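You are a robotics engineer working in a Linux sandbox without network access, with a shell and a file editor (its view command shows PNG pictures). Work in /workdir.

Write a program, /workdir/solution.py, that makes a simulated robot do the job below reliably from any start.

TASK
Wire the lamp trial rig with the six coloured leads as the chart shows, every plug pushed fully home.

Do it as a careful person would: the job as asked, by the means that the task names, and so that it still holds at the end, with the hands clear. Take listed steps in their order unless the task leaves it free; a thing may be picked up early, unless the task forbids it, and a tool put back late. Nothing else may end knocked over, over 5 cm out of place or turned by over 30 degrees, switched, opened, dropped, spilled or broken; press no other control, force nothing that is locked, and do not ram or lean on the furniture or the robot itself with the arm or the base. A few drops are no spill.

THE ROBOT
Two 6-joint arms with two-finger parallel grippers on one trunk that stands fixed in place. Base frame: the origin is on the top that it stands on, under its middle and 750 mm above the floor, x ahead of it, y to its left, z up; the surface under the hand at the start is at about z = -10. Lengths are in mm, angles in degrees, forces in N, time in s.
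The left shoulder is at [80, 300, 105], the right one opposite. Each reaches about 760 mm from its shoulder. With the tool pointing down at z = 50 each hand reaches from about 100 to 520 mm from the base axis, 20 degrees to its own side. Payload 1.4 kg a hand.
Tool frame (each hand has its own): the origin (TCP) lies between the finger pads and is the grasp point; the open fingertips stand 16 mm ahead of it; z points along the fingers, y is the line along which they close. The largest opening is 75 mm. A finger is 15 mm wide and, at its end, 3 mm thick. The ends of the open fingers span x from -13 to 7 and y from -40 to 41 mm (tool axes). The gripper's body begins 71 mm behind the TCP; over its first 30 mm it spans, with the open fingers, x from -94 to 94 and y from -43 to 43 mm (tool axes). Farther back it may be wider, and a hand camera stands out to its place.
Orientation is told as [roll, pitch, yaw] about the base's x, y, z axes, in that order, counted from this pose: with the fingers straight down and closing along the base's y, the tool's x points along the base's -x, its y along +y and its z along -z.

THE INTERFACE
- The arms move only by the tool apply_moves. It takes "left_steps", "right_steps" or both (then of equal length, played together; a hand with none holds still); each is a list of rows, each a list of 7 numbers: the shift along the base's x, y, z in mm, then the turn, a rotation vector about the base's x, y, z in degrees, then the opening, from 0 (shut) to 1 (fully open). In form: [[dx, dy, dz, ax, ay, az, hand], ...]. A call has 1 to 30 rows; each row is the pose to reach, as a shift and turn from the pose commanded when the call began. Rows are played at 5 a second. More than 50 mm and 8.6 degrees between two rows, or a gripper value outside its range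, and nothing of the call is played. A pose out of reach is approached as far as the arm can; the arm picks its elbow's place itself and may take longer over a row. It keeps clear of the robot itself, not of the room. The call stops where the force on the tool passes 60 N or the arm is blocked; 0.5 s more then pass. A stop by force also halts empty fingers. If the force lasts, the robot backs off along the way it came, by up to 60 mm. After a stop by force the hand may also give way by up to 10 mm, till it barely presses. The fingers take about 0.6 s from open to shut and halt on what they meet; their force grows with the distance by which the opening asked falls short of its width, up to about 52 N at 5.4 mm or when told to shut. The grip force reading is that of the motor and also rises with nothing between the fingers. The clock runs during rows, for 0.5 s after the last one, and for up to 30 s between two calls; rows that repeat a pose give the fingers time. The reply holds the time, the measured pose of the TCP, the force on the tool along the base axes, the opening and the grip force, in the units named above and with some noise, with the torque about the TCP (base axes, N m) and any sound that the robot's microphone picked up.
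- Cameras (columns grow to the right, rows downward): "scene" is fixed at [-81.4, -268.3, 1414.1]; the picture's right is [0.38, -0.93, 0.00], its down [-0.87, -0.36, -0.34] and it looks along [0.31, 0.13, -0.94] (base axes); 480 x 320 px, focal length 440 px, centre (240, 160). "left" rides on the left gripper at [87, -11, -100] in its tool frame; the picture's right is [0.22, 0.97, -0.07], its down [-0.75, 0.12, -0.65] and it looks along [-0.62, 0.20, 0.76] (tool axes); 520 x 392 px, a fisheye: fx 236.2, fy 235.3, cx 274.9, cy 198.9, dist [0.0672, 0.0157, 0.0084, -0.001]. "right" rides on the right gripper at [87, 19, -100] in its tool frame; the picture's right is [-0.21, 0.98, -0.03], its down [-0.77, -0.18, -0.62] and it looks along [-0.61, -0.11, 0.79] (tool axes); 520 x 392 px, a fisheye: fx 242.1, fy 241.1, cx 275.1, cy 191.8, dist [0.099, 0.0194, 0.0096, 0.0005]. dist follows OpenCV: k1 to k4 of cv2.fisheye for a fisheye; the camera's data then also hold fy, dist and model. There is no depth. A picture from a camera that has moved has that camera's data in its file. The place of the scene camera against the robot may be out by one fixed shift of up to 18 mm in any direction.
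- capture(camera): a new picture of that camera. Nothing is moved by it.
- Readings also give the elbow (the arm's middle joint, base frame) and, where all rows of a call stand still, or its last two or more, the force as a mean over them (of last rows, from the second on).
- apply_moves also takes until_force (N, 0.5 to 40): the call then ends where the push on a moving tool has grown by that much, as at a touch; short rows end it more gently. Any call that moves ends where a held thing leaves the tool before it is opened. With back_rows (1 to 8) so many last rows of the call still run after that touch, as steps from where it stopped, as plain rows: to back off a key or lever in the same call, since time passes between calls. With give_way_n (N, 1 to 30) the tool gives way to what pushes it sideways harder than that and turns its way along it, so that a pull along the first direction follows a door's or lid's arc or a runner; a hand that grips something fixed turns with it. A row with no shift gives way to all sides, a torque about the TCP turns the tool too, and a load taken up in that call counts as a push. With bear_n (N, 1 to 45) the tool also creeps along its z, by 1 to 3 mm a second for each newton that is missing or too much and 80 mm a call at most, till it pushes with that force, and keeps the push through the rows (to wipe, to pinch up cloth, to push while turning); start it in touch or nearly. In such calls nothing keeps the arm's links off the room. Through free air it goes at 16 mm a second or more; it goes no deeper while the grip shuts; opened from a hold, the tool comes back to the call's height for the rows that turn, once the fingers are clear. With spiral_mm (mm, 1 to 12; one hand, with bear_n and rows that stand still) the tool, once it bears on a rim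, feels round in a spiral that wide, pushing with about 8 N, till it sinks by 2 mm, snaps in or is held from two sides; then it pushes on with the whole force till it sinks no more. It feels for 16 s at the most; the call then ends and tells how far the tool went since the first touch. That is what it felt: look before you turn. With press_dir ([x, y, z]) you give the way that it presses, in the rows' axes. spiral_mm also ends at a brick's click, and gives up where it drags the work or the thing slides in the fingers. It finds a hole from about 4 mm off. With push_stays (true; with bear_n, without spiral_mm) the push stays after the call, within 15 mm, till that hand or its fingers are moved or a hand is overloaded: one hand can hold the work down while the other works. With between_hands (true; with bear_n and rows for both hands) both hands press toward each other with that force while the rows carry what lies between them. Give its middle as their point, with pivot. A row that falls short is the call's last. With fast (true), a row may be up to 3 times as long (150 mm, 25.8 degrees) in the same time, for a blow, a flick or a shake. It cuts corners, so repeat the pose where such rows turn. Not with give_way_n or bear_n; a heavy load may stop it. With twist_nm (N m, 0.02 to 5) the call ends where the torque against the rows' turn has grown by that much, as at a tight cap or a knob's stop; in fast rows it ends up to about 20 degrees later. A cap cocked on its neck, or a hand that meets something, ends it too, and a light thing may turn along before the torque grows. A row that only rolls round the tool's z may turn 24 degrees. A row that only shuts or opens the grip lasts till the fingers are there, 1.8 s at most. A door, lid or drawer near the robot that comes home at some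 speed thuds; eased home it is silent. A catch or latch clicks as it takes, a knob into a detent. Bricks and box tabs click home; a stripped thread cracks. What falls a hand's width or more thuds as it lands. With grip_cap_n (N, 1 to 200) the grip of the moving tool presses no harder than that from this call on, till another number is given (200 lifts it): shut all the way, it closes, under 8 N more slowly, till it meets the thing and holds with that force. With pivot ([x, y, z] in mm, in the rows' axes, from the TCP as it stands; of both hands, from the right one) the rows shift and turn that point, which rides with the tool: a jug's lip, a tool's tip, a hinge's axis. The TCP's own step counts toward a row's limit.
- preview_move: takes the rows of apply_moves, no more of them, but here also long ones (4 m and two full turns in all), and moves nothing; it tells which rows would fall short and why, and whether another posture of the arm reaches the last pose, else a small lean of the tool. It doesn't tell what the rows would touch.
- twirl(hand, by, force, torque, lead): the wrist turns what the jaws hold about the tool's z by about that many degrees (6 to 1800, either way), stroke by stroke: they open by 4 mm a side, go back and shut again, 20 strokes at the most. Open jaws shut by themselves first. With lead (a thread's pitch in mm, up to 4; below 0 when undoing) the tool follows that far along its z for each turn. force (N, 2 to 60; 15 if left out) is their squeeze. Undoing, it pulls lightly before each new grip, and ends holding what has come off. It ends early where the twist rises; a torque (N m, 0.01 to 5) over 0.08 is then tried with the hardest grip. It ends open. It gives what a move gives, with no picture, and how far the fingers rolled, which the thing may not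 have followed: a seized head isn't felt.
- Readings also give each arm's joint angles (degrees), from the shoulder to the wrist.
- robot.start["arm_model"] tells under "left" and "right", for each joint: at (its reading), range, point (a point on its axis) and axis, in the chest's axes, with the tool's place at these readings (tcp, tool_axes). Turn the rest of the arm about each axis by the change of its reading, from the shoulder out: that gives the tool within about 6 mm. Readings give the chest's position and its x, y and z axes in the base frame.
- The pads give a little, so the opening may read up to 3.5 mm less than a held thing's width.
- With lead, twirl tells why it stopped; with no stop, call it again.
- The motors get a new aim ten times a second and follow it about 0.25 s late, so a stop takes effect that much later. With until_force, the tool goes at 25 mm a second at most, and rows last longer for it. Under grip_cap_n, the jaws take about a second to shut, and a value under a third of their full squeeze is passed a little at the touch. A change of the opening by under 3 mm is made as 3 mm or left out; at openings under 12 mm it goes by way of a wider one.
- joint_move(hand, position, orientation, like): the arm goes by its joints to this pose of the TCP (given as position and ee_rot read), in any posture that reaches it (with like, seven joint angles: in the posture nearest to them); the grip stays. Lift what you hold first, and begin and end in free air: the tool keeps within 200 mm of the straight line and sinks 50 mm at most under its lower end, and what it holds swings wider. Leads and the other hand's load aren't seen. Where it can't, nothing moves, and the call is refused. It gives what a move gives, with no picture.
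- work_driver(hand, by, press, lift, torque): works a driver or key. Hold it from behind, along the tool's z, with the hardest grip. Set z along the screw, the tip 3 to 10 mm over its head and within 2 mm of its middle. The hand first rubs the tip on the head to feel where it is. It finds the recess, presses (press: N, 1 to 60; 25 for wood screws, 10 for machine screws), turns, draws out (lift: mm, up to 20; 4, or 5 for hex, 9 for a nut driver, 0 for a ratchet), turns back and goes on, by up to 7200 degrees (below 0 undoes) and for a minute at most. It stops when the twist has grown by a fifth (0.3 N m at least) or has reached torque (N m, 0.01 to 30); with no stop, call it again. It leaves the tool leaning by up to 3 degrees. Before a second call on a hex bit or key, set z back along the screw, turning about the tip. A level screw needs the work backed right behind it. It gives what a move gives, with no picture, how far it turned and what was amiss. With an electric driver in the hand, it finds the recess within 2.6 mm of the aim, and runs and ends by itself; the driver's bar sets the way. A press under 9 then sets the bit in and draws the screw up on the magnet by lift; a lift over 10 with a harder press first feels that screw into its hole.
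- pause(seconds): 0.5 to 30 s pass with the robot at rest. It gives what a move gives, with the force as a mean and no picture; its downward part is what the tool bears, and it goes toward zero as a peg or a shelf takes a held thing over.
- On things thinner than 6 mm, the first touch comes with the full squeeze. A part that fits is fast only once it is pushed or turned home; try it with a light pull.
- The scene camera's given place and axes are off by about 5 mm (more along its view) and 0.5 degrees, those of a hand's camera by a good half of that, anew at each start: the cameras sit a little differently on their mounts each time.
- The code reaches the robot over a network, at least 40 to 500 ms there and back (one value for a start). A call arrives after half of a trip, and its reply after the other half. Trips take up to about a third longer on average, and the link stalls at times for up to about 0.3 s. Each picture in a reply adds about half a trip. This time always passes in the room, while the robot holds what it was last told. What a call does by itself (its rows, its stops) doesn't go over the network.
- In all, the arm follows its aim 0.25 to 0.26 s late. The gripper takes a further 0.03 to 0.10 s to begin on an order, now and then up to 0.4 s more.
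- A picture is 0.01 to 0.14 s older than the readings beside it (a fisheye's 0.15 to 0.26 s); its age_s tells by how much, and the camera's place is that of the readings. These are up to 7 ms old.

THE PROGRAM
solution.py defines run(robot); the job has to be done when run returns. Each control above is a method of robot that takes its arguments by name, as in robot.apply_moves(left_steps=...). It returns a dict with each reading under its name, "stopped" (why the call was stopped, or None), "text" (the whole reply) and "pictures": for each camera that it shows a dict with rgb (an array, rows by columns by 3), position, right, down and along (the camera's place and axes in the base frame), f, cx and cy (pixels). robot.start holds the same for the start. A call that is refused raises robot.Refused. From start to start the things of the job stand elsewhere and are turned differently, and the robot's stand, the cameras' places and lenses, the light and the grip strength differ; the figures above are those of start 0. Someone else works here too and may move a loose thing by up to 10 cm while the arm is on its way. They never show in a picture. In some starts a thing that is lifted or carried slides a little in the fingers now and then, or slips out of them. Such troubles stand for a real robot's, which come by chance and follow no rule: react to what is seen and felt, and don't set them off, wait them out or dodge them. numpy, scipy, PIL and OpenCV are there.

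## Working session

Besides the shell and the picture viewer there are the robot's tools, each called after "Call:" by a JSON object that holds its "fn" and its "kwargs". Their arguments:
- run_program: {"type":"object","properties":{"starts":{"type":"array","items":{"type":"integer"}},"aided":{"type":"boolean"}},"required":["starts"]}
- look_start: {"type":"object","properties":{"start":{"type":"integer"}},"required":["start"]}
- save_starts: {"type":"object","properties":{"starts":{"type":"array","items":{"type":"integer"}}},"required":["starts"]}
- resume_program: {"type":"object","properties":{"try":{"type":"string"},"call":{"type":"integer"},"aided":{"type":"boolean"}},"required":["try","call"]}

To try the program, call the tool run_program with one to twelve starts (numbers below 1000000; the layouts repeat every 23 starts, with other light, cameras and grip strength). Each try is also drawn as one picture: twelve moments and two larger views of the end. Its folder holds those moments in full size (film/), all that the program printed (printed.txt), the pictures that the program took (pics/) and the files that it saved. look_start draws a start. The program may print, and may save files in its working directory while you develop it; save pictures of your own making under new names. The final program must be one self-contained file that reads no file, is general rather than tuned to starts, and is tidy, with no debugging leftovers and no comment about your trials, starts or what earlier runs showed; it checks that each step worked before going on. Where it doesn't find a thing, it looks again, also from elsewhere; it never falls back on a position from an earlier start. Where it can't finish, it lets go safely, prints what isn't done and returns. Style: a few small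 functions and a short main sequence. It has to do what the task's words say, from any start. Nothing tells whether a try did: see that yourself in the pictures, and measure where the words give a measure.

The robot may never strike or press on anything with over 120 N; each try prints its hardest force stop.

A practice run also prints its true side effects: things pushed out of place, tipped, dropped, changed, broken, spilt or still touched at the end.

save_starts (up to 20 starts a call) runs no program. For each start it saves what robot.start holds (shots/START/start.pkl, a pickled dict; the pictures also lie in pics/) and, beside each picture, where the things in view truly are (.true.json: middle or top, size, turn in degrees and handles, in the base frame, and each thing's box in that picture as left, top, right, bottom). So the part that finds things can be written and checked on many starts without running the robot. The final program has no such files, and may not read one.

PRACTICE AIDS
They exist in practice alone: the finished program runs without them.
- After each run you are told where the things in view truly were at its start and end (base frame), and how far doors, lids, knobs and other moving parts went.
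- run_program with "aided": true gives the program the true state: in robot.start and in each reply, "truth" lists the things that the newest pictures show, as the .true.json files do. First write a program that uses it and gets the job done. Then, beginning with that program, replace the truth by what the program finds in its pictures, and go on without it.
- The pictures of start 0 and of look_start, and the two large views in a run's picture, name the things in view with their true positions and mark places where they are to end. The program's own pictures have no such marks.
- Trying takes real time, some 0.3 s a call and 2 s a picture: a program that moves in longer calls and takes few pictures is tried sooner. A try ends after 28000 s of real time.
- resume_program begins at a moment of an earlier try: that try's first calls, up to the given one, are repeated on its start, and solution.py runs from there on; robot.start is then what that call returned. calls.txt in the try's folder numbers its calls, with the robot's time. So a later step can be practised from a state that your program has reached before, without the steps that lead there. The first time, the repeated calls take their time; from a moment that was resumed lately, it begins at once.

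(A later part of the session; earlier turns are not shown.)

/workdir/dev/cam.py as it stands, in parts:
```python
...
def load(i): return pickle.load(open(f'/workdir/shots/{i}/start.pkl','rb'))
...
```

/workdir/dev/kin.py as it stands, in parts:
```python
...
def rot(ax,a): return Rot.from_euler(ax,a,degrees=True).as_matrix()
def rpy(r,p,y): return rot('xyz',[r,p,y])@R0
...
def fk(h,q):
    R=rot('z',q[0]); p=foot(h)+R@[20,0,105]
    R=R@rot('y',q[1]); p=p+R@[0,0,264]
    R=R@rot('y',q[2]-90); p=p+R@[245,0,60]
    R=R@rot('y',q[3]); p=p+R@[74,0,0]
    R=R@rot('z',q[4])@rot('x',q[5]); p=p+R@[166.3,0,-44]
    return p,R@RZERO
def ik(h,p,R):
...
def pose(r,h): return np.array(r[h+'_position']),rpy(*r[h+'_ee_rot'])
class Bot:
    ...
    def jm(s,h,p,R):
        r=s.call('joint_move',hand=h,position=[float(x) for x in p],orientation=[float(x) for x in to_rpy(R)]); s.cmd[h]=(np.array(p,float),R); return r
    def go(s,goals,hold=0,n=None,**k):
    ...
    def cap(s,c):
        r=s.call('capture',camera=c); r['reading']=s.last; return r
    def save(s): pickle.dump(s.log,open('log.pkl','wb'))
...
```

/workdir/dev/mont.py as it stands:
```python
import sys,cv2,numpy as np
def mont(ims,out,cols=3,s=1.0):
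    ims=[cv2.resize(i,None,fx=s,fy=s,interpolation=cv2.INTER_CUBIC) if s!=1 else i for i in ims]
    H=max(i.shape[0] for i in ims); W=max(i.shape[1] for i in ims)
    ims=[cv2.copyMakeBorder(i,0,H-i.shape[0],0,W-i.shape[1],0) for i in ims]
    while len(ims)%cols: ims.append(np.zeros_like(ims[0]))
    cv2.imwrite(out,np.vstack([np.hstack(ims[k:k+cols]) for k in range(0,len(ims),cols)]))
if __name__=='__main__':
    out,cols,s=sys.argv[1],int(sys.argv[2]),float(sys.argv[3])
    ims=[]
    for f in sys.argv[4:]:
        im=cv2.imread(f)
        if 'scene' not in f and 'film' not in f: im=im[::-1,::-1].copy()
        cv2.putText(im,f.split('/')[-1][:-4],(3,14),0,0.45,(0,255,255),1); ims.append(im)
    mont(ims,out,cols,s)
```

Call:
{"fn": "run_program", "kwargs": {"starts": [0], "aided": true}}

```text
start 0: the program ran to its end; ended at 60 s after 45 calls; force stops 0; side effects: none; picture: runs/006_start0/film.png
truly, at the start (base frame, mm): brown rig lead middle [354.0, 109.0, -7.0]; brown lead plug middle [298.0, 231.0, -3.0], turned 26.0 degrees; brown lead plug middle [358.0, -30.0, -3.0], turned 170.0 degrees; black rig lead middle [202.0, 20.0, -7.0]; black lead plug middle [186.0, 164.0, -3.0], turned 24.0 degrees; black lead plug middle [154.0, -124.0, -3.0], turned 153.0 degrees; purple rig lead middle [279.0, 173.0, -7.0]; purple lead plug middle [188.0, 270.0, -3.0], turned -113.0 degrees; purple lead plug middle [285.0, 41.0, -3.0], turned -33.0 degrees; red rig lead middle [165.0, -233.0, -7.0]; red lead plug middle [205.0, -36.0, -3.0], turned -7.0 degrees; red lead plug middle [199.0, -412.0, -3.0], turned -126.0 degrees; yellow rig lead middle [338.0, -274.0, -7.0]; yellow lead plug middle [400.0, -140.0, -3.0], turned -45.0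 degrees; yellow lead plug middle [362.0, -416.0, -3.0], turned -150.0 degrees; white rig lead middle [303.0, -326.0, -7.0]
truly, at the end (base frame, mm): brown rig lead middle [354.0, 109.0, -7.0]; brown lead plug middle [298.0, 231.0, -3.0], turned 26.0 degrees; brown lead plug middle [358.0, -30.0, -3.0], turned 170.0 degrees; black rig lead middle [202.0, 20.0, -7.0]; black lead plug middle [186.0, 164.0, -3.0], turned 24.0 degrees; black lead plug middle [154.0, -124.0, -3.0], turned 153.0 degrees; purple rig lead middle [279.0, 173.0, -7.0]; purple lead plug middle [188.0, 270.0, -3.0], turned -113.0 degrees; purple lead plug middle [285.0, 41.0, -3.0], turned -33.0 degrees; red rig lead middle [165.0, -233.0, -7.0]; red lead plug middle [205.0, -36.0, -3.0], turned -7.0 degrees; red lead plug middle [199.0, -412.0, -3.0], turned -126.0 degrees; yellow rig lead middle [338.0, -274.0, -7.0]; yellow lead plug middle [400.0, -140.0, -3.0], turned -45.0 degrees; yellow lead plug middle [362.0, -416.0, -3.0], turned -150.0 degrees; white rig lead middle [303.0, -326.0, -7.0]
5.15]
to left [-1.1   1.04 -1.78] [ 0.22  0.05  0.29 -0.1  -0.23  0.08] [-2.5, 1.0, -0.4] 0.0 36.0
to right [1.65 2.99 3.44] [ 0.05 -0.27  0.03 -0.87  0.01  0.12] [-1.3, -0.8, -0.2] 75.0 0.1
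   truth [298.0, 231.0, -3.0] 26.0 90 [66.13 29.31  0.23]
   truth [358.0, -30.0, -3.0] 170.0 90 [  35.57 -235.98   20.46]
time_s: 55.4
left_position: [375.1, 203.8, 38.9]
left_ee_rot: [-0.9, -25.5, 6.1]
left_ft_force: [-7.8, 0.3, 5.1]
left_mean force: [-8.68, 0.7, 4.5]
left_moment: [0.11, -0.42, 0.13]
left_width: 0.0
left_grasp_force: 35.8
left_joint angles: [18.9, 3.3, 0.0, 122.1, 30.9, 99.6, 22.7]
left_elbow: [93.0, 288.8, 369.0]
right_position: [340.4, 108.9, 76.2]
right_ee_rot: [-2.1, -39.4, 76.4]
right_ft_force: [-0.8, -1.7, -0.2]
right_mean force: [-1.13, -1.68, -0.44]
right_moment: [0.04, -0.03, -0.05]
right_width: 75.0
right_grasp_force: 0.1
right_joint angles: [52.9, 25.9, 0.0, 89.6, 26.8, 77.3, -18.4]
right_elbow: [142.3, -192.0, 342.9]
left joints allow a turn about the tool's z of: [40.0, -90.0]
the left tool went since the first touch: [-3.4, -11.4, 2.1]
chest position: [0.1, -0.0, 104.9]
chest axes: [[1.0, 0.0, 0.0001], [0.0, 1.0, 0.0], [-0.0001, 0.0, 1.0]] None 12.840102434158325 [373.41 197.29  35.39]
   truth [298.0, 231.0, -3.0] 26.0 90 [81.62 40.28  3.39]
   truth [358.0, -30.0, -3.0] 170.0 90 [  48.42 -224.78   22.4 ]
time_s: 57.2
left_position: [375.1, 203.7, 38.9]
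left_ee_rot: [-1.0, -25.4, 6.1]
left_ft_force: [-9.0, 0.2, 5.4]
left_mean force: [-8.97, 0.35, 5.04]
left_moment: [0.03, -0.56, 0.16]
left_width: 0.0
left_grasp_force: 35.9
left_joint angles: [18.9, 3.3, 0.0, 122.1, 30.9, 99.5, 22.7]
left_elbow: [93.0
time_s: 58.6
left_position: [375.6, 193.8, 39.9]
left_ee_rot: [-3.3, -25.5, 5.8]
left_ft_force: [-6.0, -3.0, 2.6]
left_mean force: [-7.45, -2.8, 3.49]
left_moment: [0.25, -0.32, 0.12]
left_width: 21.8
left_grasp_force: 0.0
left_joint angles: [19.5, 3.2, 0.0, 122.1, 30.0, 97.6, 22.8]
left_elbow: [93.
   truth [298.0, 231.0, -3.0] 26.0 90 [81.74 50.06  2.21]
   truth [358.0, -30.0, -3.0] 170.0 90 [  47.29 -213.75   32.87]
time_s: 59.9
left_position: [390.2, 192.9, 93.2]
left_ee_rot: [-5.7, -31.8, 7.9]
left_ft_force: [0.0, 0.8, -0.2]
left_moment: [-0.03, -0.01, 0.0]
left_width: 22.0
left_grasp_force: 0.1
left_joint angles: [19.3, -2.3, 0.0, 117.1, 34.0, 98.7, 23.2]
left_elbow: [69.2, 297.0, 369.1]
right_position: [340
   truth [298.0, 231.0, -3.0] 26.0 90 [120.77  58.75  28.97]
   truth [358.0, -30.0, -3.0] 170.0 90 [  96.57 -204.88   69.44]
```

```bash
cd /workdir; R=$(ls -d runs/* | tail -1); grep -v -e elbow -e chest -e ^right_ $R/printed.txt | head -75; ls $R/pics/*.png | xargs -n1 basename | tr '\n' ' '
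```

```text
to left [-0.57  0.18 -2.06] [-0.16  0.25  0.2  -0.1   0.24 -0.16] [2.0, 0.3, 0.8] 75.0 0.0
to right [ 0.5   0.26 -5.1 ] [ 0.04  0.87  0.09 -0.29 -0.16  0.12] [0.5, -0.2, 0.5] 75.0 0.1
   truth [298.0, 231.0, -3.0] 26.0 90 [-18.75 110.21 101.66]
   truth [358.0, -30.0, -3.0] 170.0 90 [ -78.75 -150.78   99.66]
to left [-0.32 -0.38 -1.88] [-0.03  0.2   0.2  -0.24 -0.12 -0.03] [1.9, -1.6, 0.5] 75.0 0.1
   truth [298.0, 231.0, -3.0] 26.0 90 [111.34  18.67 101.11]
   truth [358.0, -30.0, -3.0] 170.0 90 [-149.66   78.67  100.78]
to right [-2.28 -1.68  0.01] [-0.36 -0.7   0.38  0.29  0.22 -0.2 ] [-0.5, -0.2, -2.3] 75.0 0.0
to left [ 1.66  2.48 -1.91] [ 0.31 -0.18  0.71 -0.63  0.17  0.2 ] [-1.9, 0.8, -1.7] 30.1 0.1
   truth [298.0, 231.0, -3.0] 26.0 90 [ 227.65 -105.07  -83.15]
   truth [358.0, -30.0, -3.0] 170.0 90 [20.61 -1.51 51.51]
to right [-10.82 -13.19 -14.29] [-0.25 -0.07  2.88 -0.16  0.48 -0.55] [-1.0, -1.7, -0.8] 75.0 0.0
to left [10.7  -8.12 18.72] [ 0.78 -1.31 -1.24 -1.2  -1.78 -0.45] [2.6, 3.8, 5.8] 29.9 0.1
   truth [298.0, 231.0, -3.0] 26.0 90 [ 215.22 -114.93 -122.59]
   truth [358.0, -30.0, -3.0] 170.0 90 [ 17.97 -13.16  27.27]
to left [12.86 -8.95 24.51] [ 0.76 -1.8  -1.8  -0.69 -1.45 -0.42] [1.6, 4.3, 9.4] 29.6 0.1
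   truth [298.0, 231.0, -3.0] 26.0 90 [ 213.54 -117.08 -125.93]
   truth [358.0, -30.0, -3.0] 170.0 90 [ 16.91 -15.69  24.99]
to left [ 12.71 -10.54  27.81] [ 0.77 -2.14 -1.87 -0.72 -1.92 -0.59] [2.3, 4.0, 10.1] 29.4 0.2
   truth [298.0, 231.0, -3.0] 26.0 90 [ 212.96 -117.22 -129.78]
   truth [358.0, -30.0, -3.0] 170.0 90 [ 18.01 -15.8   23.28]
time_s: 24.1
left_position: [373.4, -21.7, 17.5]
left_ee_rot: [2.3, -35.6, -100.1]
left_ft_force: [2.5, 1.3, 6.0]
left_mean force: [2.03, 1.93, 5.69]
left_moment: [-0.31, 0.51, -0.03]
left_width: 0.0
left_grasp_force: 36.3
left_joint angles: [39.4, 29.0, 0.0, 95.5, 34.1, 60.8, -54.3]
left joints allow a turn about the tool's z of: [60.0, -180.0]
   truth [298.0, 231.0, -3.0] 26.0 90 [ 205.97 -111.92 -130.68]
   truth [358.0, -30.0, -3.0] 170.0 90 [ 6.07 -8.62 14.55]
to left [ 2.49 -0.86 -1.65] [ 0.15  0.85 -0.95  0.47 -0.13  0.46] [0.1, 0.3, -0.7] 0.0 35.3
   truth [298.0, 231.0, -3.0] 26.0 90 [ 224.69 -108.06  -91.89]
   truth [358.0, -30.0, -3.0] 170.0 90 [17.95 -2.47 41.64]
to right [3.58 1.49 4.52] [-0.43 -0.22 -0.49 -0.36  0.44 -0.18] [-0.6, 0.6, 0.2] 75.0 0.1
to left [5.91 0.31 2.11] [ 0.82 -0.45  0.43 -1.91 -0.44  0.65] [1.4, -0.4, 0.6] 0.0 35.9
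   truth [298.0, 231.0, -3.0] 26.0 90 [45.42 31.66 40.79]
   truth [358.0, -30.0, -3.0] 170.0 90 [  18.08 -233.63   65.15]
to left [-1.1   1.04 -1.78] [ 0.22  0.05  0.29 -0.1  -0.23  0.08] [-2.5, 1.0, -0.4] 0.0 36.0
to right [1.65 2.99 3.44] [ 0.05 -0.27  0.03 -0.87  0.01  0.12] [-1.3, -0.8, -0.2] 75.0 0.1
   truth [298.0, 231.0, -3.0] 26.0 90 [66.13 29.31  0.23]
   truth [358.0, -30.0, -3.0] 170.0 90 [  35.57 -235.98   20.46]
time_s: 55.4
left_position: [375.1, 203.8, 38.9]
left_ee_rot: [-0.9, -25.5, 6.1]
left_ft_force: [-7.8, 0.3, 5.1]
left_mean force: [-8.68, 0.7, 4.5]
left_moment: [0.11, -0.42, 0.13]
left_width: 0.0
left_grasp_force: 35.8
left_joint angles: [18.9, 3.3, 0.0, 122.1, 30.9, 99.6, 22.7]
left joints allow a turn about the tool's z of: [40.0, -90.0]
the left tool went since the first touch: [-3.4, -11.4, 2.1]
   truth [298.0, 231.0, -3.0] 26.0 90 [81.62 40.28  3.39]
   truth [358.0, -30.0, -3.0] 170.0 90 [  48.42 -224.78   22.4 ]
time_s: 57.2
left_position: [375.1, 203.7, 38.9]
left_ee_rot: [-1.0, -25.4, 6.1]
left_ft_force: [-9.0, 0.2, 5.4]
left_mean force: [-8.97, 0.35, 5.04]
left_moment: [0.03, -0.56, 0.16]
left_width: 0.0
left_grasp_force: 35.9
left_joint angles: [18.9, 3.3, 0.0, 122.1, 30.9, 99.5, 22.7]
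time_s: 58.6
left_position: [375.6, 193.8, 39.9]
left_ee_rot: [-3.3, -25.5, 5.8]
left_ft_force: [-6.0, -3.0, 2.6]
left_mean force: [-7.45, -2.8, 3.49]
left_moment: [0.25, -0.32, 0.12]
left_width: 21.8
left_grasp_force: 0.0
left_joint angles: [19.5, 3.2, 0.0, 122.1, 30.0, 97.6, 22.8]
000_left.png 000_right.png 000_scene.png 006_right.png 008_right.png 012_left.png 016_left.png 017_right.png 019_left.png 020_right.png 022_left.png 023_right.png 025_left.png 026_right.png 029_left.png 030_right.png 034_left.png 035_scene.png 038_left.png 039_right.png 042_left.png 043_right.png 046_left.png 047_right.png 049_left.png 050_right.png 051_scene.png 
```

```bash
cd /workdir; P=runs/006_start0/pics; python3 dev/mont.py v/a.png 3 1.2 $P/006_right.png $P/008_right.png $P/020_right.png $P/019_left.png $P/039_right.png $P/043_right.png
```

```text
(no output)
```

View /workdir/v/a.png

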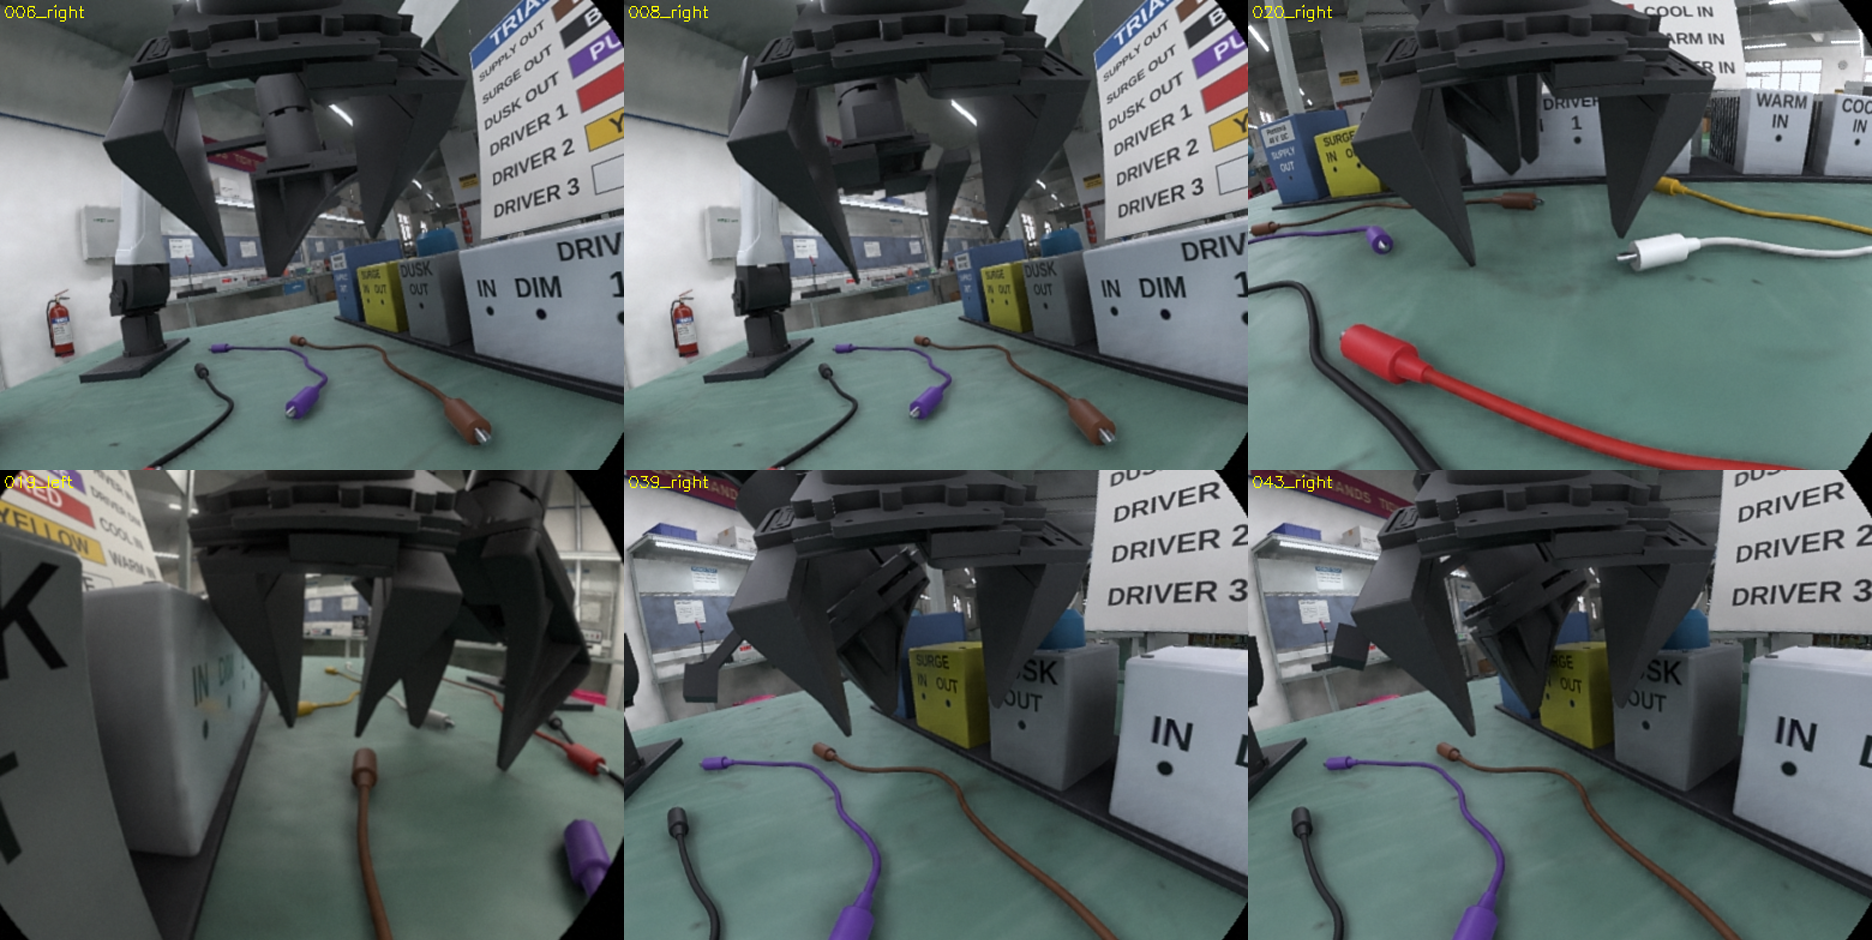

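```bash
cd /workdir; cat >> dev/kin.py <<'E'
def jac(h,q,pt=None):
    p,R=fk(h,q); pt=p if pt is None else pt; J=[]
    for j in range(6):
        p2,R2=fk(h,q+np.eye(6)[j]*.01); w=Rot.from_matrix(R2@R.T).as_rotvec()
        J.append(np.r_[(p2-p+np.cross(w,pt-p))/1000,w]/np.radians(.01))
    return np.array(J).T
E
python3 - <<'E'
import sys; sys.path.insert(0,'/workdir/dev')
from kin import *
D=[];T=[]
for run in ('004_start0','005_start0','005_start23','006_start0'):
    log=pickle.load(open(f'runs/{run}/log.pkl','rb'))
    for n,k,r in log:
        if 'cmd' in r:
            for h in r['cmd']:
                if h+'_mean force' not in r: continue
                q=ik(h,*pose(r,h)); D.append(q-ik(h,*r['cmd'][h])); T.append(jac(h,q).T@np.r_[r[h+'_mean force'],r[h+'_moment']])
D=np.array(D);T=np.array(T)
for j in range(6):
    p=np.polyfit(D[:,j],T[:,j],1); print(j,p,p[0]*57.3,np.std(np.polyval(p,D[:,j])-T[:,j]),D[:,j].min(),D[:,j].max())
r=log[-9][2] if 'left_moment' in log[-9][2] else None
for n,k,r in log:
    if n=='pause': q=ik('left',*pose(r,'left')); print(q,jac('left',q).T@np.r_[r['left_mean force'],r['left_moment']])
E
```

```text
0 [0.01 0.04] 0.7091072482400363 0.30390537203512785 -9.073359617117719 1.3490138643687297
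1 [ 0.04 -0.06] 2.4105234763507486 0.576300207012642 -6.429985643760055 6.906889129273706
2 [ 0.13 -0.04] 7.3542794868537085 0.5746325105905652 -4.097404535334931 8.64922365880598
3 [-0.01  0.04] -0.5308859000401251 0.3090340612313869 -6.082796075758239 3.965133690333545
4 [ 0.02 -0.02] 1.2697333703955376 0.09211489676668885 -2.673435687588551 5.231091304341954
5 [ 0.   -0.01] 0.1523869769030138 0.06458497604155174 -1.238480538306824 12.550913470716962
[-18.85   3.3  122.05  30.96   9.5  -22.73] [-0.59 -1.51  0.83  1.22 -0.09 -0.1 ]
```

```bash
cd /workdir; python3 - <<'E'
import sys; sys.path.insert(0,'/workdir/dev')
from kin import *
D=[];T=[]
for run in ('004_start0','006_start0'):
    log=pickle.load(open(f'runs/{run}/log.pkl','rb'))
    for n,k,r in log:
        if 'cmd' in r:
            for h in r['cmd']:
                if h+'_mean force' not in r: continue
                q=ik(h,*pose(r,h)); D.append(q-ik(h,*r['cmd'][h])); T.append(jac(h,q).T@np.r_[r[h+'_mean force'],r[h+'_moment']])
D=np.array(D);T=np.array(T)
for j in range(6):
    p=np.polyfit(D[:,j],T[:,j],1); print(j,p,p[0]*57.3,np.std(np.polyval(p,D[:,j])-T[:,j]),D[:,j].min(),D[:,j].max())
log=pickle.load(open(f'runs/005_start0/log.pkl','rb'))
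keys=set(log[0][2])
for i,(n,k,r) in enumerate(log):
    if 'cmd' in r: print(i,*[ik(h,*pose(r,h))-ik(h,*r['cmd'][h]) for h in r['cmd']],{a:r[a] for a in set(r)-keys-{'cmd'} if 'mean' not in a and 'allow' not in a})
E
```

```text
0 [ 0.7 -0. ] 40.32487465376394 0.2741572272298644 -0.7185637630658022 1.231111236418407
1 [ 0.41 -0.06] 23.460809667390883 0.7193931106161202 -2.991663740075044 1.7022520244017159
2 [ 0.62 -0.12] 35.589476083010105 0.284092514328234 -2.766256803012311 1.9752037566571516
3 [-0.1   0.07] -5.7828282567747324 0.3182265706523581 -1.1618179609871362 1.5818455672458072
4 [ 0.1  -0.01] 5.870203317690033 0.09377630475257026 -2.673435687588551 1.2327796789293153
5 [ 0.07 -0.  ] 4.064787457826641 0.06902409424929075 -1.238480538306824 1.2978104474805185
3 [-0.21 -0.72  1.37 -0.85  0.45 -0.3 ] [ 0.53 -0.5   0.88 -0.38 -0.93  1.02] {}
6 [-0.04 -0.36  0.99  0.49 -0.72  0.38] [-0.28 -0.62 -0.63  0.41  0.74 -0.95] {}
9 [ 0.07 -0.57  0.91  0.85 -0.77  0.23] [ 0.27 -0.38  1.1   0.02 -0.78  0.56] {}
12 [ 0.14  1.54 -1.35  0.97 -0.33 -0.76] [ 0.11 -0.21 -0.99  0.89 -0.75  0.26] {}
15 [-0.16  0.87 -1.02  1.2  -1.05  0.54] [-0.77  0.72 -0.64  1.2   0.99 -1.06] {}
18 [ 0.05  0.95 -0.88  0.84  0.53 -0.28] [-0.24  0.98 -0.69  0.36  0.72 -0.56] {}
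21 [-0.24 -0.05 -0.52 -0.7   0.47 -0.46] [-0.11 -0.58  1.31 -1.53  0.66 -0.81] {}
24 [-0.02 -0.81  1.21 -0.77  0.57 -0.4 ] [-0.46 -0.68  0.87 -0.71  1.07 -0.93] {}
27 [ 1.35  0.68 -0.4  -0.31  0.14  0.85] [ 0.31  0.32 -0.29 -0.52 -0.69  0.29] {}
30 [ 0.15 -0.89 -0.13  0.6   1.16 -0.93] [ 0.7   0.28 -0.67  0.78  0.79 -0.65] {}
33 [ 0.24 -1.09  1.45 -0.19  0.89 -0.84] [ 0.3  -0.63  1.03 -0.43  0.71 -0.54] {}
36 [ 0.14 -1.26  1.29 -0.59 -0.57  0.53] [ 0.62 -0.81  0.57 -0.04 -0.64  1.02] {}
39 [-0.48 -0.79  1.01 -0.6  -0.14  0.42] [-0.15 -0.82  1.15 -0.55 -0.35  0.75] {}
42 [-7.5  -3.51  3.57 -4.1   1.49 10.45] [-6.28 -5.47  6.57 -5.16 -0.78 12.55] {'right hand out of reach, approached as far as the arm can': 'row 5 (row 5: joint 4 at its end (1 is at the shoulder); short by 3.0 mm and 3.0 degrees)'}
45 [-9.07  1.03 -0.25 -1.25  2.79  8.2 ] [-5.82 -4.33  4.85 -3.92  1.61 12.08] {}
48 [-6.98  6.81 -4.1   2.16  2.4   7.85] [-5.84 -0.72  4.05 -3.46  4.49 12.55] {}
51 [-6.1   6.91 -2.99  1.43  1.63  9.39] [-7.02  1.71  0.1  -0.32  4.34 11.26] {}
54 [-8.15  5.46 -2.67  3.97  1.82  5.85] [-5.94  1.91  0.67  1.35  3.17 10.64] {}
57 [-8.89 -3.56  4.22 -2.64  4.75  7.05] [-4.95 -6.4   8.65 -5.95  2.89 11.08] {}
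60 [-8.51 -2.38  3.3  -3.1   5.23  7.87] [-4.12 -5.66  8.09 -6.08  1.59 11.37] {}
```

```bash
cd /workdir; cat > dev/e5.py <<'E'
OFF={'left':np.array([-1.22,0.6,0.15,-0.45,0.16,-0.22]),'right':np.array([-1.35,0.75,0.25,2.85,0.53,-1.15])}
BAND=np.array([.3,.75,.85,.7,.7,.55]); K=np.array([80,80,80,10,10,10.])
def run(robot):
    b=Bot(robot); keys=set(robot.start)|{'cmd','truth'}
    def q(h): return ik(h,*pose(b.last,h))
    def true(h): return fk(h,q(h)+OFF[h])
    def extra(r): return {a:r[a] for a in set(r)-keys if 'mean' not in a and 'allow' not in a}
    def to(h,p,R,hold=3,**k):
        g=ik(h,np.array(p,float),R)-OFF[h]; d=g-q(h)
        c=np.where(abs(d)>.12,g+BAND*np.sign(d),ik(h,*b.cmd[h]))
        r=b.go({h:fk(h,c)},hold=hold,**k); print('to',h,true(h)[0]-p,q(h)-g,r[h+'_ft_force'],r[h+'_width'],r[h+'_grasp_force'],extra(r))
    def look(*cams):
        for c in cams: r=b.cap(c)
        p,R=true('left')
        for t in [t for t in r['truth'] if t['name']=='brown lead plug'][1:]: print('   truth',t['centre'],t['yaw'],t['tilt'],R.T@(t['centre']-p))
        return t
    b.jm('left',[280,150,140],rpy(0,0,0)); b.jm('right',[280,-300,140],rpy(0,-30,60))
    R=rpy(0,-33,-100); a=rot('z',-100)[:,0]; c=np.array([358,-30,-3.4])
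    G=np.array([-3.,0,10])
    b.g['left']=.4
    to('left',c-R@G+[0,0,50],R); look('left')
    to('left',c-R@G+[0,0,8],R); look('left')
    to('left',c-R@G+[0,0,0],R); look('left')
    to('left',c-R@G+[0,0,-4],R); look('left')
    b.g['left']=0; r=b.go({'left':b.cmd['left']},hold=2); print(r['left_width'],r['left_grasp_force'],extra(r)); look('left','right')
    to('left',c-R@G+[0,0,40],R); t=look('left')
    R=rpy(0,-33,5.1); n=rot('z',5.1)[:,0]; s=np.array([396.8,209.3,28.5])
    to('left',s-R@G-n*80+[0,0,20],R); look('left','scene')
    to('left',s-R@G-n*32,R); 
    to('right',[340,30,60],rpy(0,-45,75)); t=look('left','right')
    p,Rt=true('left'); G=Rt.T@(t['centre']-p)
    to('left',s-R@G-n*24,R); t=look('left','right')
    for F,depth in ((2,0),(4,0),(6,0),(9,3),(12,6),(16,9),(20,9),(10,9),(0,9)):
        g=ik('left',s-R@G-n*(21.5-depth),R)-OFF['left']; J=jac('left',g,fk('left',g)[0]+R@G)
        c=g+np.degrees(J[:3].T@(F*n)/K)
        r=b.go({'left':fk('left',c)},hold=4); print('F',F,q('left')-g,c-q('left'),jac('left',q('left')).T@np.r_[r['left_mean force'],r['left_moment']],r['left_mean force'],r['left_width'],extra(r)); look('left','right')
    b.g['left']=.3; b.go({'left':b.cmd['left']},hold=2); look('left','right')
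    to('left',s-R@G-n*25+[0,0,40],R); look('left','right','scene')
    b.save()
E
cat dev/kin.py dev/e5.py > solution.py
```

```text
(no output)
```

Call:
{"fn": "run_program", "kwargs": {"starts": [0], "aided": true}}

```text
start 0: the program ran to its end; ended at 47 s after 59 calls; force stops 0; side effects: none; picture: runs/007_start0/film.png
truly, at the start (base frame, mm): brown rig lead middle [354.0, 109.0, -7.0]; brown lead plug middle [298.0, 231.0, -3.0], turned 26.0 degrees; brown lead plug middle [358.0, -30.0, -3.0], turned 170.0 degrees; black rig lead middle [202.0, 20.0, -7.0]; black lead plug middle [186.0, 164.0, -3.0], turned 24.0 degrees; black lead plug middle [154.0, -124.0, -3.0], turned 153.0 degrees; purple rig lead middle [279.0, 173.0, -7.0]; purple lead plug middle [188.0, 270.0, -3.0], turned -113.0 degrees; purple lead plug middle [285.0, 41.0, -3.0], turned -33.0 degrees; red rig lead middle [165.0, -233.0, -7.0]; red lead plug middle [205.0, -36.0, -3.0], turned -7.0 degrees; red lead plug middle [199.0, -412.0, -3.0], turned -126.0 degrees; yellow rig lead middle [338.0, -274.0, -7.0]; yellow lead plug middle [400.0, -140.0, -3.0], turned -45.0 degrees; yellow lead plug middle [362.0, -416.0, -3.0], turned -150.0 degrees; white rig lead middle [303.0, -326.0, -7.0]
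truly, at the end (base frame, mm): brown rig lead middle [269.0, 259.0, -5.0]; brown lead plug middle [224.0, 387.0, -3.0], turned 164.0 degrees; brown lead plug middle [362.0, 155.0, -3.0], turned 48.0 degrees; black rig lead middle [202.0, 20.0, -7.0]; black lead plug middle [186.0, 164.0, -3.0], turned 24.0 degrees; black lead plug middle [154.0, -124.0, -3.0], turned 153.0 degrees; purple rig lead middle [279.0, 173.0, -7.0]; purple lead plug middle [188.0, 269.0, -3.0], turned -114.0 degrees; purple lead plug middle [285.0, 41.0, -3.0], turned -32.0 degrees; red rig lead middle [165.0, -233.0, -7.0]; red lead plug middle [205.0, -36.0, -3.0], turned -7.0 degrees; red lead plug middle [199.0, -412.0, -3.0], turned -126.0 degrees; yellow rig lead middle [338.0, -274.0, -7.0]; yellow lead plug middle [400.0, -140.0, -3.0], turned -45.0 degrees; yellow lead plug middle [362.0, -416.0, -3.0], turned -150.0 degrees; white rig lead middle [303.0, -326.0, -7.0]
 -0.88] [-0.09  0.   -0.03  0.69 -0.03  0.05] [-1.8, 0.6, 0.3] 12.1 52.1 {}
to right [-0.34 -1.32  0.59] [-0.1  -0.05 -0.33  0.87  0.08 -0.33] [-1.0, -2.4, -0.1] 75.0 0.0 {}
   truth [370.0, 213.0, 28.0] 159.0 91 [-9.78  5.62 13.94]
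to left [-2.78  0.44 -1.2 ] [-0.07 -0.38  0.57 -0.01 -0.1  -0.06] [-2.1, 0.6, 0.3] 12.1 52.3 {}
   truth [371.0, 209.0, 28.0] 149.0 91 [-11.05   6.95  13.85]
F 2 [ 0.03 -0.76  0.62 -0.9  -0.04 -0.16] [ 0.14  0.67 -1.05 -1.49  0.76  0.21] [-0.19  0.27  0.96  0.61 -0.12  0.  ] [-2.72, 0.18, -0.35] 12.1 {}
   truth [377.0, 207.0, 31.0] 153.0 92 [-10.6    5.6   13.95]
F 4 [ 0.03 -0.75  0.6  -0.96  0.06 -0.22] [ 0.3   0.57 -1.46 -3.82  1.39  0.31] [-0.45  0.26  1.41  1.01 -0.24  0.04] [-4.73, 0.01, 0.23] 12.1 {}
   truth [377.0, 207.0, 31.0] 153.0 92 [-10.14   5.52  13.91]
F 6 [ 0.1  -0.78  0.59 -1.06  0.01 -0.05] [ 0.39  0.49 -1.88 -6.11  2.16  0.18] [-0.59  0.28  1.57  1.12 -0.33 -0.01] [-5.42, -0.3, 0.24] 12.1 {}
   truth [377.0, 207.0, 31.0] 154.0 92 [-9.51  5.41 13.88]
F 9 [-0.21 -1.24  0.92 -0.8   0.29 -0.26] [ 0.94  0.81 -2.87 -9.98  2.92  0.46] [-1.36  0.2   3.03  2.27 -0.66  0.02] [-12.02, -0.78, 1.52] 12.1 {}
   truth [377.0, 207.0, 31.0] 156.0 92 [-8.9   5.25 13.85]
F 12 [-0.47 -1.55  1.09 -0.47  0.46 -0.37] [  1.45   0.98  -3.69 -13.94   3.77   0.64] [-1.59  0.56  4.05  3.01 -0.83  0.09] [-14.64, -0.61, 1.4] 12.1 {}
   truth [377.0, 207.0, 31.0] 159.0 92 [-8.    5.36 13.57]
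F 16 [-0.72 -1.96  1.4  -0.29  0.63  0.07] [  2.03   1.2   -4.87 -18.96   4.95   0.29] [-2.2   0.11  5.06  3.94 -1.04  0.01] [-20.94, -1.02, 3.52] 12.1 {}
   truth [377.0, 207.0, 31.0] 170.0 92 [-7.08  5.03 13.35]
F 20 [-0.61 -1.77  1.1  -0.14  0.72  0.07] [  2.24   0.82  -5.44 -23.92   6.26   0.38] [-2.59  0.5   6.46  4.89 -1.3   0.03] [-25.01, -0.98, 3.2] 12.1 {}
   truth [377.0, 207.0, 31.0] 173.0 91 [-5.86  4.6  13.12]
F 10 [-0.67 -1.28  1.1   0.2   0.29  0.14] [  1.49   0.81  -3.27 -12.23   3.2    0.09] [-1.46  0.28  3.27  2.49 -0.74  0.02] [-12.69, -0.89, 1.75] 12.1 {}
   truth [377.0, 207.0, 29.0] 169.0 91 [-8.61  5.23 13.27]
F 0 [-0.29 -1.14  1.14  0.61 -0.66  0.23] [ 0.29  1.14 -1.14 -0.61  0.66 -0.23] [-0.05  0.23  0.7   0.46 -0.07  0.03] [-1.75, 0.43, -0.23] 12.1 {}
   truth [377.0, 207.0, 27.0] 133.0 91 [-10.53   4.91  14.29]
   truth [362.0, 155.0, -3.0] 48.0 89 [ 21.62 -46.25  29.57]
to left [-0.26  0.39  1.96] [ 0.01 -0.64  0.27 -0.17  0.07  0.02] [1.1, 0.5, -0.6] 22.1 0.2 {}
   truth [362.0, 155.0, -3.0] 48.0 89 [ 42.88 -45.51  67.53]
```

```bash
cd /workdir; R=$(ls -d runs/* | tail -1); head -22 $R/printed.txt; ls $R/pics/*.png | xargs -n1 basename | tr '\n' ' '
```

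```text
to left [-0.65  1.11  0.5 ] [-0.01 -0.39  0.45 -0.14  0.15  0.11] [-0.1, 1.6, -0.3] 30.1 0.0 {}
   truth [358.0, -30.0, -3.0] 170.0 90 [23.39  0.64 52.58]
to left [-0.73 -1.13 -2.5 ] [-0.19  0.34  0.05 -0.28  0.03  0.05] [0.5, -1.3, 0.0] 30.1 0.1 {}
   truth [358.0, -30.0, -3.0] 170.0 90 [ 0.8   0.56 13.61]
to left [ 0.74 -0.22  1.3 ] [ 0.08  0.13 -0.54  0.58 -0.13  0.3 ] [-0.6, -0.7, 0.8] 30.1 0.1 {}
   truth [358.0, -30.0, -3.0] 170.0 90 [-2.43 -0.73 10.71]
to left [ 1.13 -0.53  5.  ] [ 0.09 -0.24 -0.81  0.91 -0.05 -0.42] [-0.3, 0.9, 6.6] 30.2 0.4 {}
   truth [358.0, -30.0, -3.0] 170.0 90 [-2.37 -1.25 10.33]
12.3 51.7 {}
   truth [362.0, -31.0, -3.0] 0.0 90 [-3.01  4.99 10.47]
to left [ 0.16 -2.63 -0.63] [-0.29  0.43 -0.51 -0.01  0.16 -0.21] [0.8, -0.5, 0.0] 12.3 52.1 {}
   truth [364.0, -32.0, 34.0] -136.0 90 [-0.57  5.64 10.76]
to left [ 4.75 -2.57  1.41] [ 0.23 -0.35  0.5  -1.98 -0.47  0.3 ] [1.2, -1.9, -0.1] 12.1 52.3 {}
   truth [330.0, 204.0, 51.0] 150.0 92 [-10.42   3.83  13.88]
to left [-2.59  0.47 -0.88] [-0.09  0.   -0.03  0.69 -0.03  0.05] [-1.8, 0.6, 0.3] 12.1 52.1 {}
to right [-0.34 -1.32  0.59] [-0.1  -0.05 -0.33  0.87  0.08 -0.33] [-1.0, -2.4, -0.1] 75.0 0.0 {}
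   truth [370.0, 213.0, 28.0] 159.0 91 [-9.78  5.62 13.94]
to left [-2.78  0.44 -1.2 ] [-0.07 -0.38  0.57 -0.01 -0.1  -0.06] [-2.1, 0.6, 0.3] 12.1 52.3 {}
   truth [371.0, 209.0, 28.0] 149.0 91 [-11.05   6.95  13.85]
F 2 [ 0.03 -0.76  0.62 -0.9  -0.04 -0.16] [ 0.14  0.67 -1.05 -1.49  0.76  0.21] [-0.19  0.27  0.96  0.61 -0.12  0.  ] [-2.72, 0.18, -0.35] 12.1 {}
   truth [377.0, 207.0, 31.0] 153.0 92 [-10.6    5.6   13.95]
F 4 [ 0.03 -0.75  0.6  -0.96  0.06 -0.22] [ 0.3   0.57 -1.46 -3.82  1.39  0.31] [-0.45  0.26  1.41  1.01 -0.24  0.04] [-4.73, 0.01, 0.23] 12.1 {}
000_left.png 000_right.png 000_scene.png 005_left.png 007_left.png 009_left.png 011_left.png 014_left.png 015_right.png 017_left.png 020_left.png 021_scene.png 025_left.png 026_right.png 028_left.png 029_right.png 031_left.png 032_right.png 035_left.png 036_right.png 038_left.png 039_right.png 041_left.png 042_right.png 045_left.png 046_right.png 048_left.png 049_right.png 051_left.png 052_right.png 055_left.png 056_right.png 058_left.png 059_right.png 061_left.png 062_right.png 065_left.png 066_right.png 067_scene.png 
```

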